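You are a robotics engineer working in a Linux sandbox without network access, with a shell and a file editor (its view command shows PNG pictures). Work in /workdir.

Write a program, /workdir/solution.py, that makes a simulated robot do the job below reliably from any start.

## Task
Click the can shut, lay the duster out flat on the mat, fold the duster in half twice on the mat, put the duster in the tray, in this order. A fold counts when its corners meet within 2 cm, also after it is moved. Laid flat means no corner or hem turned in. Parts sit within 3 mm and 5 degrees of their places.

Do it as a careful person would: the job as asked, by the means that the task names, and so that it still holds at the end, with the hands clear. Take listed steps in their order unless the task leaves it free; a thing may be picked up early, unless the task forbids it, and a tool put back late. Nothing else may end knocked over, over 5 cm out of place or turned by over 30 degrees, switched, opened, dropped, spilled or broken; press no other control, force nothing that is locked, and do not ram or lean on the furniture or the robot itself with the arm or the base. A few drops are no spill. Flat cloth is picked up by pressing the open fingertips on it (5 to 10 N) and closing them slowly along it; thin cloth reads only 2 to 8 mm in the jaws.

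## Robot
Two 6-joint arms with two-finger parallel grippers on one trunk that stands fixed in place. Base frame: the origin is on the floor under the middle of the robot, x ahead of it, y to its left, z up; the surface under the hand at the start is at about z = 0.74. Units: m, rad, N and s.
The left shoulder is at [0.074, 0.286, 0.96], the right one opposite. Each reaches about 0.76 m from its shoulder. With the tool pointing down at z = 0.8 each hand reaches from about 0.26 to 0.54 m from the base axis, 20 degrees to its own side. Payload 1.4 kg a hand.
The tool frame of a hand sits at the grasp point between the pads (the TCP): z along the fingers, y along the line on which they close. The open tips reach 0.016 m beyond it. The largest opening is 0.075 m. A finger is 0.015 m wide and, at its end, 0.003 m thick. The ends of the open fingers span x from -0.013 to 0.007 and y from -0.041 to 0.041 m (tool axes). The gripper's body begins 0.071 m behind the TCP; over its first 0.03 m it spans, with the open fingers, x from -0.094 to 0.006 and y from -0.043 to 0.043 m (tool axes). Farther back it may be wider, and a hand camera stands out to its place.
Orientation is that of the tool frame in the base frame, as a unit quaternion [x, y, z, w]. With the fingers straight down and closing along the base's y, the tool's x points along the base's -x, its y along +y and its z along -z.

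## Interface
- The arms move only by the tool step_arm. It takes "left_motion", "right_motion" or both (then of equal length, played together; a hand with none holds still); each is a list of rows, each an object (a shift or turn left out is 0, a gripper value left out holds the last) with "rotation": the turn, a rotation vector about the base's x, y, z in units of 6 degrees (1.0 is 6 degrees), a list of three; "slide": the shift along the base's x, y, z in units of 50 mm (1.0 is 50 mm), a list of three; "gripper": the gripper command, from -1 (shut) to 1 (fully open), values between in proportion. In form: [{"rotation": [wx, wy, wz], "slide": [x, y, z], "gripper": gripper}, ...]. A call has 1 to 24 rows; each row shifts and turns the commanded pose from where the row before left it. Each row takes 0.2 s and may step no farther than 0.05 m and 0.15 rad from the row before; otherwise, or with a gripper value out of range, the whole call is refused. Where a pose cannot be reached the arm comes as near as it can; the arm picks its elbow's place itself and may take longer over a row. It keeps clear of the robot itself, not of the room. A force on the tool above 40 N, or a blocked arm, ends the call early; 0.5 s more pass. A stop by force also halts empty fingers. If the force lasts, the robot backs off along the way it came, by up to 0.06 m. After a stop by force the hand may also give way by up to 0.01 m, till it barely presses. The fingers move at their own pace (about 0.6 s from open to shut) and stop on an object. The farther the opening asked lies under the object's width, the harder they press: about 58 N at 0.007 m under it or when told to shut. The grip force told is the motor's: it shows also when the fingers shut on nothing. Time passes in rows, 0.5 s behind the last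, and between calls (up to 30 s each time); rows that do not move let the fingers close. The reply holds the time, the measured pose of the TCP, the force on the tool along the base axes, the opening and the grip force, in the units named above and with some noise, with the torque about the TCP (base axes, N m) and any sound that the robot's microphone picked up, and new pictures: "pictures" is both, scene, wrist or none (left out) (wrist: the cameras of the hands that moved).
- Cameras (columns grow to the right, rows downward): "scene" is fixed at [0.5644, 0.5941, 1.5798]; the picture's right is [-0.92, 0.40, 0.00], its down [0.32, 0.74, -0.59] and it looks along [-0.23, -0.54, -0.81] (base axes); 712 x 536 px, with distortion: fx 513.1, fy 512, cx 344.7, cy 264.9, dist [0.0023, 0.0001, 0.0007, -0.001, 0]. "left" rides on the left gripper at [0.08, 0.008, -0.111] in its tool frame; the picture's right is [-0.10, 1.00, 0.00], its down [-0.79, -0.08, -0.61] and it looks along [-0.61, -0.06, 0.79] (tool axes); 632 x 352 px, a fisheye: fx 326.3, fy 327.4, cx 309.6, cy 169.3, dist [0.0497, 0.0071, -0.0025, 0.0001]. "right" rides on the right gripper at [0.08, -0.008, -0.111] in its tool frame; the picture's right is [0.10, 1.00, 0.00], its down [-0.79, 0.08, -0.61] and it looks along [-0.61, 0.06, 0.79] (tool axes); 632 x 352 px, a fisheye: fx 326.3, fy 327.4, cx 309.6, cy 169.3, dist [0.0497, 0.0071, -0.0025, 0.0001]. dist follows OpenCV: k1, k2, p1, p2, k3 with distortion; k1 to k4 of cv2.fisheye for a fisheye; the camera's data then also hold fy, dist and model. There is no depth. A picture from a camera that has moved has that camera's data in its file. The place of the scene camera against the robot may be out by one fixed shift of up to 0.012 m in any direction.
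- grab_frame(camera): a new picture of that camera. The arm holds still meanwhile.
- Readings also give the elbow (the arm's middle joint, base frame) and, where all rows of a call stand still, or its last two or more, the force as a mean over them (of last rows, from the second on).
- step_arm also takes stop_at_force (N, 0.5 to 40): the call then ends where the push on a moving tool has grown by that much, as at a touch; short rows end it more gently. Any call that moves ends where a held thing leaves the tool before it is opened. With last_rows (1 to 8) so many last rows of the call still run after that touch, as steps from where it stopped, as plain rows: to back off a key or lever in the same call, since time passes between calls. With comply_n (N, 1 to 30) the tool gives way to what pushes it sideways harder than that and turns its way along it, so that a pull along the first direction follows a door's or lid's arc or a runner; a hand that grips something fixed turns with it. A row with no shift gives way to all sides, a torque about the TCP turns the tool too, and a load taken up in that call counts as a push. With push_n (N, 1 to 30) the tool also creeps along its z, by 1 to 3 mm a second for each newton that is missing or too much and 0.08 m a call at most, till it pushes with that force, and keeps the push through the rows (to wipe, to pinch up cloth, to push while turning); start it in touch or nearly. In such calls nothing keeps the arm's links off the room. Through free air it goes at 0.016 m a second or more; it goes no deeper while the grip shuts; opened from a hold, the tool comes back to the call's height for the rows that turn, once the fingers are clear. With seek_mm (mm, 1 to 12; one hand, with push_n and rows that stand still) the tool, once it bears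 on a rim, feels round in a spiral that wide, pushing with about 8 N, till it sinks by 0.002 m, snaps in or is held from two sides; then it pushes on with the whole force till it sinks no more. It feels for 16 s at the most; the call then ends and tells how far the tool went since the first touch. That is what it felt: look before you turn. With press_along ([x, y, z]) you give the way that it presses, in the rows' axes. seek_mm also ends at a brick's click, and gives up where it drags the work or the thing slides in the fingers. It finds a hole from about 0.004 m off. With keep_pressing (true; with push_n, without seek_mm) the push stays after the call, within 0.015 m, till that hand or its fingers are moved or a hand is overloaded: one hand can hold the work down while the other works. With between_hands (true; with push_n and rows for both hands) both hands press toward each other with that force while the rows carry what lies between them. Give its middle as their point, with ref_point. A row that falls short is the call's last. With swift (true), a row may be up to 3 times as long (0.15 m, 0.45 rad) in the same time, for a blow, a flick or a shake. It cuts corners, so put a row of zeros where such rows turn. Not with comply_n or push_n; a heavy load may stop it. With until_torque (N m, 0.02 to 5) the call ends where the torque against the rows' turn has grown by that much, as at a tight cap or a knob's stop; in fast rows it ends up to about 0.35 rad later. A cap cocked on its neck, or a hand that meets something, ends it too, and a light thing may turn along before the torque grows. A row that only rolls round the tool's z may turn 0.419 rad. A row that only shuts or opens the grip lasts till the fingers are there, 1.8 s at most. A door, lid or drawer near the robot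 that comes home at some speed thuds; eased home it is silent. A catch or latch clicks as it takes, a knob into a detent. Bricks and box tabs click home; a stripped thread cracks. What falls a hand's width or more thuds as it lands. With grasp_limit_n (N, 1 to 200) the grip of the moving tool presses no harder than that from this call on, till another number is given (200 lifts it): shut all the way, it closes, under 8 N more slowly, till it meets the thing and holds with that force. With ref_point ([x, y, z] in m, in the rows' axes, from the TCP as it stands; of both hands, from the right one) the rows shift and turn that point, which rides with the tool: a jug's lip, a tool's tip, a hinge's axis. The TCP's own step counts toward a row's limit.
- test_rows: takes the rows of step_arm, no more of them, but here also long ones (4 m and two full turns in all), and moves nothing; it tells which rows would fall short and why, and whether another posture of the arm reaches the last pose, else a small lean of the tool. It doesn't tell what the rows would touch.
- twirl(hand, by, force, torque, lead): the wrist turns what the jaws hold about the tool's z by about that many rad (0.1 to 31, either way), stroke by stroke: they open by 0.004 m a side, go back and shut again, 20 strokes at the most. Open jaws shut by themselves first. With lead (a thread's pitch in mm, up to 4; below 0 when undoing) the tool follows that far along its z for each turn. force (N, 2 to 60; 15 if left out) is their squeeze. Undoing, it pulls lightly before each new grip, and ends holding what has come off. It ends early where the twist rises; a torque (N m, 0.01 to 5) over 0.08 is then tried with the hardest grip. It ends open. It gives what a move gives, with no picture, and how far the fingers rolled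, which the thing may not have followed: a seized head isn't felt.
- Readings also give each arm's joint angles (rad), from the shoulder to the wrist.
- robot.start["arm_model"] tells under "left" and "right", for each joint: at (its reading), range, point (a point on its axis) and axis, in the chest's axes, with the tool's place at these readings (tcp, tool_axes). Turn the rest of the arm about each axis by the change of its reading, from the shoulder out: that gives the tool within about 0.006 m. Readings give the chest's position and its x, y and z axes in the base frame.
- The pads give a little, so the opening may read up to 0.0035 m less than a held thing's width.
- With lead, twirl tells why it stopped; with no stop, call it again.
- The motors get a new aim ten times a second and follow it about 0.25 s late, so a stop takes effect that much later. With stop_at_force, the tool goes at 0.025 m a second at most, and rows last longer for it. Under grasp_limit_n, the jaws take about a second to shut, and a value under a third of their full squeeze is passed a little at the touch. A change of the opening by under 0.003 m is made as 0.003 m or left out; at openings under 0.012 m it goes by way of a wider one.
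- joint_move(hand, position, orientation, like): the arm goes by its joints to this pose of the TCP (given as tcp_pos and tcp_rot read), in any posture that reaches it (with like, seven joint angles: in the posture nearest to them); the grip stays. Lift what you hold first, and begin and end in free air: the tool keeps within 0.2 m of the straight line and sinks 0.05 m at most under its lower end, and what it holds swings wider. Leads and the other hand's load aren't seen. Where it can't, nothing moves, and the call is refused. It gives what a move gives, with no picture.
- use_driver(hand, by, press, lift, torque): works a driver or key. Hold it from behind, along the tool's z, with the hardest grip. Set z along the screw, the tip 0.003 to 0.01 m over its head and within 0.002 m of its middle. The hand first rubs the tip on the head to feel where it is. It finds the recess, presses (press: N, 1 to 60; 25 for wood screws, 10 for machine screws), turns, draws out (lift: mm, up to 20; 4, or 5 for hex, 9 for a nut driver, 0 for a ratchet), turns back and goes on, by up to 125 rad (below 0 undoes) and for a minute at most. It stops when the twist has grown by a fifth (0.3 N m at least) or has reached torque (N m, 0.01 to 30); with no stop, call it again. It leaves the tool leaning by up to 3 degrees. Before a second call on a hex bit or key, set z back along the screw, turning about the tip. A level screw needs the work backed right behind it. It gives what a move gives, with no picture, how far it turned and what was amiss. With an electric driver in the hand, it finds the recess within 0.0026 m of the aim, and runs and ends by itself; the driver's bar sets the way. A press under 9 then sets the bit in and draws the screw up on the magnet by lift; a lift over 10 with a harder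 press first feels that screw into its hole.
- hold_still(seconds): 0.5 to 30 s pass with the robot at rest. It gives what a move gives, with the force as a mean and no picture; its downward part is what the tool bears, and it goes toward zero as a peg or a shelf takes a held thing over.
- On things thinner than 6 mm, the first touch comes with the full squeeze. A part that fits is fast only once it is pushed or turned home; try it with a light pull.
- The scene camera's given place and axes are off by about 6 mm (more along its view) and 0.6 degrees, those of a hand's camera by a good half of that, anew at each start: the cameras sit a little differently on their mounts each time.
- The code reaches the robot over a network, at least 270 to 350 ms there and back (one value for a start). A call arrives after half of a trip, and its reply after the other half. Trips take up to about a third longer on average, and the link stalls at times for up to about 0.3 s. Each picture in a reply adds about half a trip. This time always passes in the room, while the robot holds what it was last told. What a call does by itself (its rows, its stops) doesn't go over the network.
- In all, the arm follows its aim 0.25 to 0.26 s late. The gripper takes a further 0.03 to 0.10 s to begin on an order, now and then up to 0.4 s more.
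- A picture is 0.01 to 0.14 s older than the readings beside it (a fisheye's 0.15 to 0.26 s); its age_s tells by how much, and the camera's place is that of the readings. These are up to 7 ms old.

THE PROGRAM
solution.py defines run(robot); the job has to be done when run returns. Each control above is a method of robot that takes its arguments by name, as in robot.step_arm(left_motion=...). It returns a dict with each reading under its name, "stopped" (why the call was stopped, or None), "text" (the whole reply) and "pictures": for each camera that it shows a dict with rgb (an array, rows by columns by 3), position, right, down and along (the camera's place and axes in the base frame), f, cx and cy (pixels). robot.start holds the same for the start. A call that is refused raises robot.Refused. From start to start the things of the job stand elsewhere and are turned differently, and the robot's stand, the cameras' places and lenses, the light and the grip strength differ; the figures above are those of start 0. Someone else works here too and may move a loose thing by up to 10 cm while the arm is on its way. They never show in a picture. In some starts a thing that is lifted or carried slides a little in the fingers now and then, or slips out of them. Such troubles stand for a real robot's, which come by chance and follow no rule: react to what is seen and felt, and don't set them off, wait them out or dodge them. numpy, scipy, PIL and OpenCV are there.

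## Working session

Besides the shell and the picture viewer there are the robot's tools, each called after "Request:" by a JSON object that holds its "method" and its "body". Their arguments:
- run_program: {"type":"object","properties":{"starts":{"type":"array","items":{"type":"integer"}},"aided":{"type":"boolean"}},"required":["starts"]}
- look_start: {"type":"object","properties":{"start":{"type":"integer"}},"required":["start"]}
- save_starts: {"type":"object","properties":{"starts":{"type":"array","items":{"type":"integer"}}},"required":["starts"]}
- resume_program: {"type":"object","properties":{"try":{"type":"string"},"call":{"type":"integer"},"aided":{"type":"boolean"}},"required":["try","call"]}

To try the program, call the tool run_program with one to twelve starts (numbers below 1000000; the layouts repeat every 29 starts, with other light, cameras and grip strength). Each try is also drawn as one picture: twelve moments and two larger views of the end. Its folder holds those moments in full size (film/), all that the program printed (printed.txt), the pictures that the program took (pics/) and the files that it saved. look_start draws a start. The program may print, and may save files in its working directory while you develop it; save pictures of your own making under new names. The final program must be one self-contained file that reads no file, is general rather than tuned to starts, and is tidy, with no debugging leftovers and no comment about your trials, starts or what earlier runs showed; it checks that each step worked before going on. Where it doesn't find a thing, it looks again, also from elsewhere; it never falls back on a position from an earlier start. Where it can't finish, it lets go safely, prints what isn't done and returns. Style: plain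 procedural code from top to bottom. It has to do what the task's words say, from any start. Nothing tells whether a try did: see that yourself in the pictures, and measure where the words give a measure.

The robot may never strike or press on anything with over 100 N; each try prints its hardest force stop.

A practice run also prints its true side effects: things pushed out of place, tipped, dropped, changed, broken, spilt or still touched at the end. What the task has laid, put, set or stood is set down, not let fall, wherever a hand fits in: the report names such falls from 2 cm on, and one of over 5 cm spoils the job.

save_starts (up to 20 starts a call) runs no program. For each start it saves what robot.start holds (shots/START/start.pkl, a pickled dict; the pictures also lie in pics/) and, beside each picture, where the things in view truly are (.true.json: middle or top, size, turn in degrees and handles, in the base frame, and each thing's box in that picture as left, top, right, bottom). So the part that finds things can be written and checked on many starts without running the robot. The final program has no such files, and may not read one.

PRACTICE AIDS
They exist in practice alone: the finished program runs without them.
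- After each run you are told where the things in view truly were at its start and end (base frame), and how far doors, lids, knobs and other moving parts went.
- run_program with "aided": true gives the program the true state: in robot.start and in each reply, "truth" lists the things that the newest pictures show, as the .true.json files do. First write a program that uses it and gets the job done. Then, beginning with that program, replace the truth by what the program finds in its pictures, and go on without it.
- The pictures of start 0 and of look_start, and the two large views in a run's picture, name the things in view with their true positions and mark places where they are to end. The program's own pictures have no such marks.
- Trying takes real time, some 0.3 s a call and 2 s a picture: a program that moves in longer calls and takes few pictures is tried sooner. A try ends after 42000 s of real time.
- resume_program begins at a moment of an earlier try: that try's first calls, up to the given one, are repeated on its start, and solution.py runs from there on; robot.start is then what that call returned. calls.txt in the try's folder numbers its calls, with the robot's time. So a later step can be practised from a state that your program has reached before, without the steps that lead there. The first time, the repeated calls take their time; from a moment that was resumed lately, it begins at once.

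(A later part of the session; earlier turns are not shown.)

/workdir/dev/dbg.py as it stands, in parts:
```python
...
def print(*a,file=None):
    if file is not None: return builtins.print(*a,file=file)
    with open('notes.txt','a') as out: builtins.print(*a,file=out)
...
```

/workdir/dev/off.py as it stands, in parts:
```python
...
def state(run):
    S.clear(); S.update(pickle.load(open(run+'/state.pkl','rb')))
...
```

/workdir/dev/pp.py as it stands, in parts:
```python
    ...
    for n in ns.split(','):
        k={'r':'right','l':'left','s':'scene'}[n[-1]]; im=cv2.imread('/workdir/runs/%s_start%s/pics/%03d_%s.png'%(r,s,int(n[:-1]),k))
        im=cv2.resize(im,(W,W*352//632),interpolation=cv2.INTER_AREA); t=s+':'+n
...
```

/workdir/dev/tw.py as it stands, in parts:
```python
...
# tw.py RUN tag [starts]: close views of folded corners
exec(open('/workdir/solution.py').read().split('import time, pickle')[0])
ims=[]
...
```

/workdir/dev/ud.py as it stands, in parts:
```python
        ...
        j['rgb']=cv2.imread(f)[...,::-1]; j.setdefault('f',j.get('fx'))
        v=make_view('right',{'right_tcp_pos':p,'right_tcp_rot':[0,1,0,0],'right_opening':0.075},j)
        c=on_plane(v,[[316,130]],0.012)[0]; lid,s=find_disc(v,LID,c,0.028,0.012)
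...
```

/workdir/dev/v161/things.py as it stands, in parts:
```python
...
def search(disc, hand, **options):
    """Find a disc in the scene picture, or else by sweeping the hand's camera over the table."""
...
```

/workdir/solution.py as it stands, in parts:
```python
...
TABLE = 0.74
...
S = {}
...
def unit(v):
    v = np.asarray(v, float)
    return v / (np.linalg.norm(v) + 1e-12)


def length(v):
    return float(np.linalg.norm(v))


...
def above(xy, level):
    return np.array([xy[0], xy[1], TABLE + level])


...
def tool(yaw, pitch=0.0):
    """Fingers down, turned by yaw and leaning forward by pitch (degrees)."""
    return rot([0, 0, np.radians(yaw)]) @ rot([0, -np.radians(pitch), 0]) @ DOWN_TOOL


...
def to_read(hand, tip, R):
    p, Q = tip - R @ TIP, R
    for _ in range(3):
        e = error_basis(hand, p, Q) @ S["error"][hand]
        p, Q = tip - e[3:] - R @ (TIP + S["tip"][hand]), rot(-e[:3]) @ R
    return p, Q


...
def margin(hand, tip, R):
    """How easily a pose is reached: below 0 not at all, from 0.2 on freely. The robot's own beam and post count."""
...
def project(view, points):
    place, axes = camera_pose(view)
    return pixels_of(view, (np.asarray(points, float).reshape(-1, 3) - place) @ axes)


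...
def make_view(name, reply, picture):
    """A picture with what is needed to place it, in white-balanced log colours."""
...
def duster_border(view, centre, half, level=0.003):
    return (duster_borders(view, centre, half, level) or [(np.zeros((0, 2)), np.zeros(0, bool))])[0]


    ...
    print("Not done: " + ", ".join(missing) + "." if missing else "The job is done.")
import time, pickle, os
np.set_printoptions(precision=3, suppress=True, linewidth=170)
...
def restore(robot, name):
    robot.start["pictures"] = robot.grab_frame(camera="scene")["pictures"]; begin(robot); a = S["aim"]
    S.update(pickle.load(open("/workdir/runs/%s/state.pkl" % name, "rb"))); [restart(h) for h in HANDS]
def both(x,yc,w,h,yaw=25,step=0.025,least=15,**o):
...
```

View /workdir/tmp/a.png

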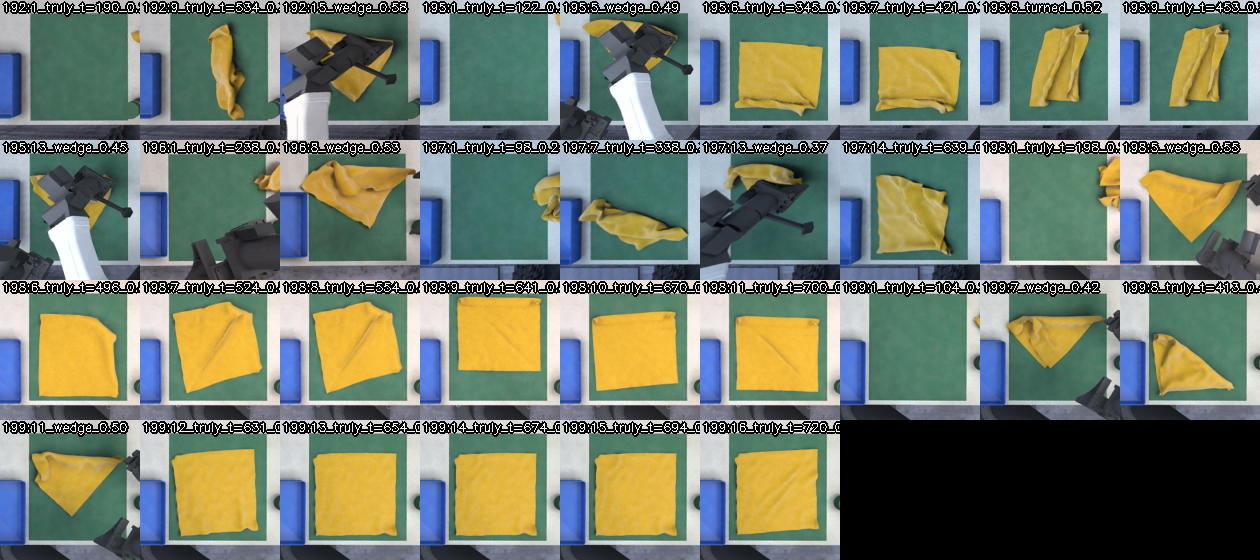

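```bash
cd /workdir/dev && for r in 162_start188 162_start192 162_start195 162_start196 162_start197 162_start199 161_start177 161_start184; do echo == $r; python3 - <<E
L=open('/workdir/runs/$r/log.txt').read().split('\n')
i=[k for k,l in enumerate(L) if 'take_' in l or 'overlook' in l and 0][0]; j=[k for k,l in enumerate(L) if 'trail' in l][0]
import re
print('\n'.join(l[:110] for l in L[max(i-2,j-40):j] if re.search('take_(tip|corner|patch|one)|hover|pinch',l) and 'lid' not in l and 'settle' not in l and 'press' not in l))
E
done 2>&1 | head -150; cat things.py | sed -n 1,119p | grep -n "def hover" -A12
```

```text
== 162_start188
115 travel<hover r [ 454 -165  185] d[ 0 -5  0] y19 p10 r0.0 f[-3 -1  0] o74.6  
118 travel<hover r [ 423 -277  120] d[ 1 -2 -2] y48 p20 r0.1 f[4 0 1] o74.6  
120 travel<hover r [ 469 -232   57] d[ 1 -1  0] y48 p20 r0.4 f[0 0 1] o74.6  
123 travel<hover r [ 478 -218   69] d[ 0 -2  1] y47 p-0 r0.2 f[0 0 2] o57.6  
125 lower<pinch r [ 489 -208   28] d[1 1 0] y48 p-0 r0.3 f[-4 -2  0] o57.6  
127 lower<pinch r [ 491 -206   12] d[ 1  1 -2] y48 p-0 r0.3 f[-4 -1  2] o57.6  
133 shut<pinch r [ 487 -203   -1] d[  4  -3 -14] y47 p-0 r0.1 f[-3  0 10] o3.1  
134 pinch<take_corner r [ 488 -204   14] d[ 3 -2  0] y47 p-1 r0.4 f[-1  0 -2] o3.1  
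== 162_start192
195 travel<hover r [ 442 -192  194] d[ 0 -2 -1] y16 p4 r-0.1 f[-4 -1  0] o74.9  
198 travel<hover r [ 373 -282  118] d[1 0 0] y34 p19 r0.1 f[ 4  0 -1] o74.9  
200 travel<hover r [ 427 -243   55] d[4 0 1] y34 p19 r0.1 f[0 0 2] o74.9  
204 travel<hover r [ 439 -238   70] d[2 0 0] y34 p-1 r0.1 f[-1  0  1] o58.1  
206 lower<pinch r [ 451 -227   29] d[ 1  0 -1] y34 p-1 r0.0 f[-4 -2  0] o58.1  
207 lower<pinch r [ 451 -227   11] d[ 1  0 -2] y34 p-0 r-0.1 f[ 0 -1  1] o58.1  
219 shut<pinch r [ 454 -226   -1] d[  1  -1 -14] y33 p1 r-0.1 f[-2  0  9] o3.1  
221 pinch<take_corner r [ 451 -227   16] d[ 3 -1  0] y34 p-1 r0.4 f[ 1  0 -2] o3.1  
== 162_start195
127 travel<hover r [ 445 -160  183] d[ 1 -6  2] y19 p10 r0.3 f[-5 -1 -1] o74.8  
130 travel<hover r [ 381 -217  117] d[0 0 1] y26 p19 r0.4 f[ 2  1 -1] o74.8  
132 travel<hover r [ 438 -186   57] d[ 4  0 -1] y26 p19 r0.2 f[-1  0  1] o74.8  
135 travel<hover r [ 455 -181   73] d[-1 -1 -3] y26 p-0 r-0.2 f[0 0 2] o57.7  
137 lower<pinch r [ 468 -174   29] d[-2  0 -1] y26 p-0 r-0.1 f[-4 -2  2] o57.7  
139 lower<pinch r [ 467 -173   13] d[-3  0 -4] y26 p-0 r-0.2 f[0 0 2] o57.7  
147 shut<pinch r [ 466 -172    0] d[ -1   0 -14] y26 p-0 r-0.0 f[-2 -1  7] o3.6  
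149 pinch<take_corner r [ 465 -173   17] d[0 0 0] y26 p-1 r0.1 f[ 0  0 -1] o3.5  
== 162_start196
229 travel<hover l [328 373 232] d[ 1 -2  7] y16 p8 r-0.8 f[-3 -1 -2] o74.9  
242 travel<hover r [ 440 -180  185] d[ 4 -2  0] y17 p9 r0.3 f[-4 -1 -2] o74.5  
245 travel<hover r [ 377 -224  119] d[ 3  0 -1] y34 p19 r0.1 f[3 1 0] o74.5  
247 travel<hover r [ 435 -192   58] d[ 3  1 -1] y33 p19 r-0.0 f[0 0 1] o74.5  
250 travel<hover r [ 445 -181   72] d[ 3  1 -2] y33 p-0 r0.0 f[ 0 -1  0] o57.8  
252 lower<pinch r [ 457 -174   30] d[ 2  2 -2] y34 p-0 r0.1 f[-4  0  1] o57.8  
254 lower<pinch r [ 461 -172   12] d[ 1  2 -3] y34 p-0 r0.0 f[-4 -2  1] o57.8  
265 shut<pinch r [ 459 -171    0] d[  2   0 -14] y34 p-0 r-0.4 f[-1  0  9] o3.4  
267 pinch<take_corner r [ 458 -171   14] d[2 1 0] y33 p-0 r-0.2 f[ 0  0 -2] o3.4  
== 162_start197
103 travel<hover r [ 411 -141  193] d[2 0 0] y24 p5 r0.2 f[-4 -2 -2] o75.1  
106 travel<hover r [ 383 -258  118] d[1 2 0] y50 p20 r0.3 f[3 0 0] o75.1  
109 travel<hover r [ 425 -208   56] d[6 0 1] y50 p19 r0.5 f[-2 -1  0] o75.1  
111 travel<hover r [ 434 -195   69] d[2 0 1] y50 p-0 r0.2 f[0 0 2] o58.0  
113 lower<pinch r [ 445 -187   28] d[2 3 0] y50 p-0 r0.5 f[-4 -1  0] o58.0  
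115 lower<pinch r [ 447 -184   11] d[ 1  2 -1] y50 p-0 r0.3 f[-4 -2  1] o58.0  
127 shut<pinch r [ 445 -182    1] d[  3  -1 -14] y50 p0 r0.6 f[-2  0  9] o3.5  
129 pinch<take_corner r [ 446 -182   26] d[ 2 -1  0] y50 p0 r0.6 f[-1  0 -2] o3.5  
== 162_start199
109 travel<hover r [ 446 -226  181] d[ 3 -2  4] y11 p9 r-0.2 f[-4 -1 -1] o75.0  
112 travel<hover r [ 424 -339  115] d[ 0 -1  3] y47 p20 r-0.0 f[0 1 2] o75.0  
115 travel<hover r [ 466 -296   55] d[3 0 2] y47 p20 r0.2 f[0 0 2] o75.0  
118 travel<hover r [ 480 -279   69] d[-1 -1  1] y48 p-0 r0.0 f[-1  0  1] o58.0  
120 lower<pinch r [ 489 -273   28] d[1 2 0] y47 p-0 r0.2 f[-4 -1  1] o58.0  
122 lower<pinch r [ 491 -270   10] d[0 1 0] y47 p-0 r-0.3 f[0 0 2] o58.0  
128 shut<pinch r [ 490 -269   -1] d[ -1   0 -14] y47 p0 r0.4 f[0 1 7] o7.6  
130 pinch<take_corner r [ 488 -269   18] d[2 0 0] y47 p-0 r0.4 f[ 0  1 -2] o3.9  
== 161_start177
128 travel<hover r [ 445 -256  185] d[ 1 -3  0] y6 p10 r0.1 f[-5  0 -1] o74.9  
131 travel<hover r [ 419 -355  115] d[0 0 3] y44 p20 r0.5 f[1 0 1] o74.9  
134 travel<hover r [ 464 -305   54] d[ 4 -2  3] y44 p20 r0.4 f[-1  1  2] o74.9  
137 travel<hover r [ 477 -298   69] d[ 0 -2  1] y44 p0 r0.4 f[1 0 2] o58.0  
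139 lower<pinch r [ 487 -286   28] d[0 1 0] y44 p-0 r0.3 f[-5 -1  1] o58.0  
140 lower<pinch r [ 487 -286   12] d[ 0  0 -1] y44 p-0 r0.2 f[ 0 -1  1] o58.0  
148 shut<pinch r [ 489 -284    1] d[ -1  -2 -14] y44 p-0 r0.1 f[-1  1 10] o2.9  
149 pinch<take_corner r [ 486 -285   14] d[ 1 -2  0] y44 p-1 r0.4 f[ 0  0 -2] o2.9  
== 161_start184
116 travel<hover r [ 405 -192  192] d[ 2 -1  1] y18 p4 r0.2 f[-3 -1 -1] o75.1  
119 travel<hover r [ 363 -308  117] d[1 2 1] y47 p20 r0.1 f[3 0 0] o75.1  
122 travel<hover r [ 409 -257   56] d[ 2 -1  0] y47 p20 r0.3 f[0 0 1] o75.1  
124 travel<hover r [ 419 -245   71] d[ 0 -1 -1] y47 p0 r0.1 f[-1  0  1] o58.1  
126 lower<pinch r [ 432 -238   29] d[ 1  1 -1] y47 p-0 r0.3 f[-3  0  1] o58.1  
128 lower<pinch r [ 432 -236   10] d[ 1  1 -1] y47 p0 r0.1 f[-1 -1  2] o58.1  
138 shut<pinch r [ 431 -234    1] d[  3  -2 -14] y47 p0 r-0.0 f[-1  0  9] o3.0  
139 pinch<take_corner r [ 431 -234   20] d[ 3 -2  0] y47 p-0 r0.3 f[ 1  1 -1] o3.0  
84:def hover(hand, xy, R, distance, width=OPEN):
85-    """Look at a point from this far back along the fingers."""
86-    travel({hand: reaching(hand, viewpoint(xy, R, distance), R)}, 0.1, {hand: width}, pictures="wrist")
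87-    return hand_view(hand)
88-
89-
90-def overlook(hand, xy, distance=0.26):
91-    """Look down on a point from high up, leaning no more than the arm needs."""
92-    turns = [tool(heading(xy - shoulder(hand)[:2]) + off, pitch) for pitch in range(0, 45, 5) for off in (0, -45, 45, -90, 90)]
93-    return hover(hand, xy, max(turns, key=lambda R: min(0.2, margin(hand, viewpoint(xy, R, distance), R))), distance)
94-
95-
96-def search(disc, hand, **options):
```

```bash
cd /workdir/dev && sed -n '/^def slide_can/,/^def /p' can.py
```

```text
def slide_can():
    """Slide the shut can a little to the right if it stands too close to the mat for the duster."""
    hand = "right"
    for _ in range(3):
        goal = np.array([S["can"][0], S["mat"][1] - S["mat"][4] - 0.048])
        if S["can"][1] < goal[1] + 0.01:
            break
        if take_lid(hand, S["can"], 0.031, goal) is not None:
            place = above(goal, height(hand)), pose(hand)[1]
            shift([hand], place[0] - pose(hand)[0], 0.008)
            settle({hand: place}, 0.004, 1)
            S["can"] = pose(hand)[0][:2]
        grip([hand], [OPEN] * 2, grasp_limit_n=200)
        shift([hand], 0.05 * UP, 0.02)
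```

```bash
cd /workdir/dev && ls ../runs/162_start188/pics | head -40 | tr '\n' ' '; cat ../runs/162_start188/pics/$(ls ../runs/162_start188/pics | grep json | sed -n 20p); echo; grep -n "^.* 1[12][0-9]\.[0-9] s" ../runs/162_start188/calls.txt; sed -n 60,90p things.py
```

```text
000_left.json 000_left.png 000_right.json 000_right.png 000_scene.json 000_scene.png 002_scene.json 002_scene.png 003_left.json 003_left.png 003_right.json 003_right.png 004_left.json 004_left.png 004_right.json 004_right.png 006_left.json 006_left.png 006_right.json 006_right.png 007_left.json 007_left.png 007_right.json 007_right.png 010_scene.json 010_scene.png 011_scene.json 011_scene.png 012_scene.json 012_scene.png 013_right.json 013_right.png 014_right.json 014_right.png 021_right.json 021_right.png 029_right.json 029_right.png 043_scene.json 043_scene.png {"position": [0.6607, -0.4366, 1.4911], "right": [0.826, 0.5636, 0.0], "down": [0.4195, -0.6148, -0.6679], "along": [-0.3764, 0.5517, -0.7443], "f": 614.8, "cx": 344.7, "cy": 264.9, "fy": 613.5, "dist": [0.0023, 0.0001, 0.0007, -0.001, 0], "model": "radial", "age_s": 0.04}
45:45 110.1 s grab_frame
46:46 111.2 s grab_frame
47:47 114.7 s step_arm
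48:48 117.5 s step_arm
49:49 120.1 s step_arm
50:50 123.0 s step_arm
51:51 125.1 s step_arm
52:52 126.9 s step_arm
53:53 128.2 s step_arm
        if np.abs(np.array(size) - TRAY_SIDE).max() < 0.022:
            return np.array(middle), wrap(turn, 90)
    return None


def ring(centre, radius, top):
    return np.array([above(centre + radius * direction(a), top) for a in range(0, 360, 15)])


def clutter(view, centre, reach):
    """Posts on the coloured things that lie round a point."""
    grid, log, seen = overhead(view, centre, reach, 0.005, 0.003)
    mask = tidy((np.ptp(log, axis=2) > 0.45) & (log.max(2) > 4) & ~colour(log, "green") & seen, 2)
    return np.c_[grid[mask], np.where(colour(log, "yellow")[mask], TABLE + 0.06, TABLE + 0.03)][::2]


def hand_view(hand):
    return views()[hand] if hand in S["reply"].get("pictures", {}) else picture_of(hand)


def viewpoint(xy, R, distance):
    return above(xy, 0.0) - distance * R[:, 2] + 0.5 * max(0, distance - 0.06) * R[:, 0]


def hover(hand, xy, R, distance, width=OPEN):
    """Look at a point from this far back along the fingers."""
    travel({hand: reaching(hand, viewpoint(xy, R, distance), R)}, 0.1, {hand: width}, pictures="wrist")
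    return hand_view(hand)


def overlook(hand, xy, distance=0.26):
```

```bash
cd /workdir/dev && cat > tipv.py <<'E'
import json,glob,pickle,sys,re
exec(open('/workdir/solution.py').read().split('import time, pickle, os')[0])
ims=[]
def load(r,n,cam,op=0.075):
    j=json.load(open('%s/pics/%03d_%s.json'%(r,n,cam))); rgb=cv2.imread('%s/pics/%03d_%s.png'%(r,n,cam))[...,::-1]
    return j,rgb
for name in sys.argv[1:]:
    r='/workdir/runs/'+name
    L=open(r+'/log.txt').read().split('\n'); j=[k for k,l in enumerate(L) if 'lower<pinch' in l or 'lower<take_tip' in l][0]
    back=2 if 'pinch' in L[j] else 1
    calls=[l.split() for l in open(r+'/calls.txt')]
    for l in L[j-back-1:j-back+1]:
        t=float(l.split()[0]); n=min(calls,key=lambda c:abs(float(c[1])-t))[0]
        im=cv2.imread('%s/pics/%03d_right.png'%(r,int(n)))[::-1,::-1][40:330,130:510].copy(); cv2.putText(im,name[-3:],(4,16),0,0.55,(0,0,255),2); ims.append(im)
while len(ims)%4: ims.append(ims[0]*0)
cv2.imwrite('/workdir/tmp/a.png',np.vstack([np.hstack(ims[i:i+4]) for i in range(0,len(ims),4)]))
E
python3 tipv.py 162_start188 162_start192 162_start195 162_start196 162_start197 162_start199 162_start189 162_start190
```

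```text
[ WARN:0@0.367] global loadsave.cpp:275 findDecoder imread_('/workdir/runs/162_start188/pics/048_right.png'): can't open/read file: check file path/integrity
Traceback (most recent call last):
  File "/workdir/dev/tipv.py", line 14, in <module>
    im=cv2.imread('%s/pics/%03d_right.png'%(r,int(n)))[::-1,::-1][40:330,130:510].copy(); cv2.putText(im,name[-3:],(4,16),0,0.55,(0,0,255),2); ims.append(im)
       ~~~~~~~~~~~~~~~~~~~~~~~~~~~~~~~~~~~~~~~~~~~~~~~^^^^^^^^^^^
TypeError: 'NoneType' object is not subscriptable
```

View /workdir/tmp/a.png

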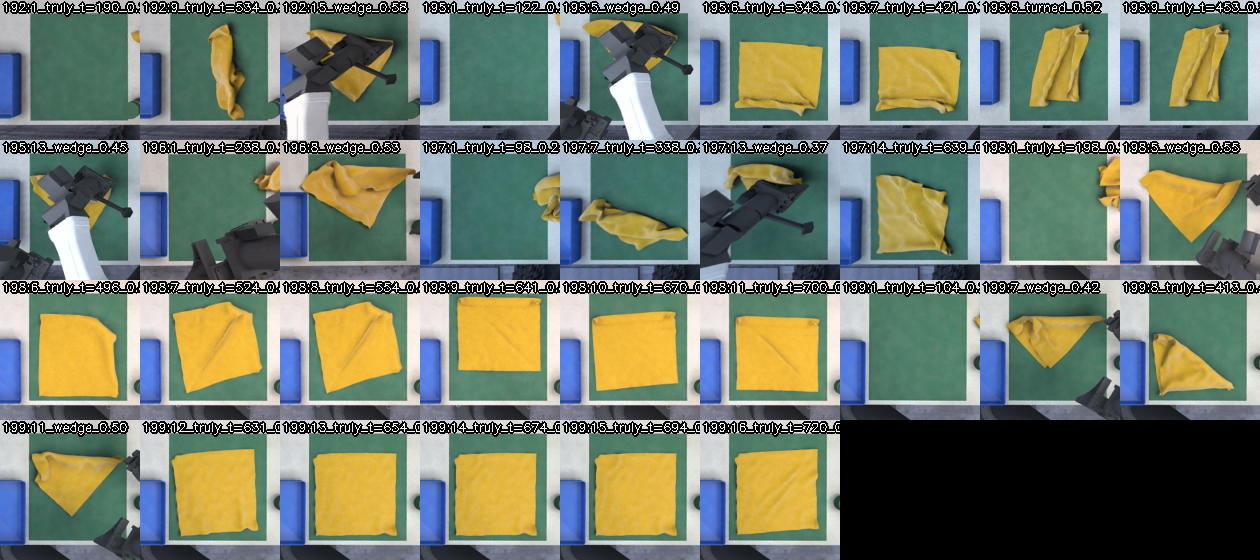

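```bash
cd /workdir/dev && cat > tipv.py <<'E'
import json,glob,pickle,sys,re
exec(open('/workdir/solution.py').read().split('import time, pickle, os')[0])
ims=[]
def view_at(r,l):
    m=re.search(r' r \[\s*(-?\d+)\s+(-?\d+)\s+(-?\d+)\].* y(-?\d+) p(-?\d+)',l); v=[float(x) for x in m.groups()]
    R=tool(v[3],v[4]); p,Q=to_read('right',above(np.array(v[:2])/1000,v[2]/1000),R); cam=p+Q@[0.08,-0.008,-0.111]
    fs=sorted(glob.glob(r+'/pics/*_right.json'))[:40]; f=min(fs,key=lambda f:length(np.array(json.load(open(f))['position'])-cam))
    pic=dict(json.load(open(f)),rgb=cv2.imread(f[:-4]+'png')[...,::-1])
    return make_view('right',{'right_tcp_pos':p,'right_tcp_rot':Rotation.from_matrix(Q).as_quat(),'right_opening':0.075},pic),np.array(v[:3])/1000,R
for name in sys.argv[1:]:
    r='/workdir/runs/'+name; S.update(pickle.load(open(r+'/state.pkl','rb')))
    L=open(r+'/log.txt').read().split('\n'); j=[k for k,l in enumerate(L) if 'lower<pinch' in l or 'lower<take_tip' in l][0]
    back=2 if 'pinch' in L[j] else 1
    for l,dist in zip(L[j-back-1:j-back+1],(0.14,0.06)):
        v,p,R=view_at(r,l); tip=(p+dist*R[:,2]-0.5*max(0,dist-0.06)*R[:,0])[:2]
        im=v['rgb'][...,::-1].copy(); b,s=duster_border(v,tip,0.12,0.012)
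        for q,k in zip(project(v,np.c_[b,np.full(len(b),TABLE+0.012)]),s): cv2.circle(im,tuple(q.astype(int)),1,(0,160,0) if k else (0,0,255),-1)
        cv2.circle(im,tuple(project(v,above(tip,0.012))[0].astype(int)),4,(255,0,0),1)
        im=im[::-1,::-1][40:330,130:510].copy(); cv2.putText(im,name[-3:]+' %.0f'%(1000*np.linalg.norm(b[s]-tip,axis=1).min()),(4,16),0,0.55,(0,0,255),2); ims.append(im)
    print(name,margin('right',above(tip-0.014*unit(-R[:2,0]),0.004),R))
while len(ims)%4: ims.append(ims[0]*0)
cv2.imwrite('/workdir/tmp/a.png',np.vstack([np.hstack(ims[i:i+4]) for i in range(0,len(ims),4)]))
E
python3 tipv.py 162_start188 162_start192 162_start195 162_start196 162_start197 162_start199 162_start189 162_start190
```

```text
162_start188 1.1079190336212896
162_start192 1.0577469785408513
162_start195 1.1122331436203607
162_start196 1.1469566774010027
162_start197 1.0641128663166834
162_start199 1.129642477202457
162_start189 0.9776287458061335
162_start190 0.9450893697872025
```

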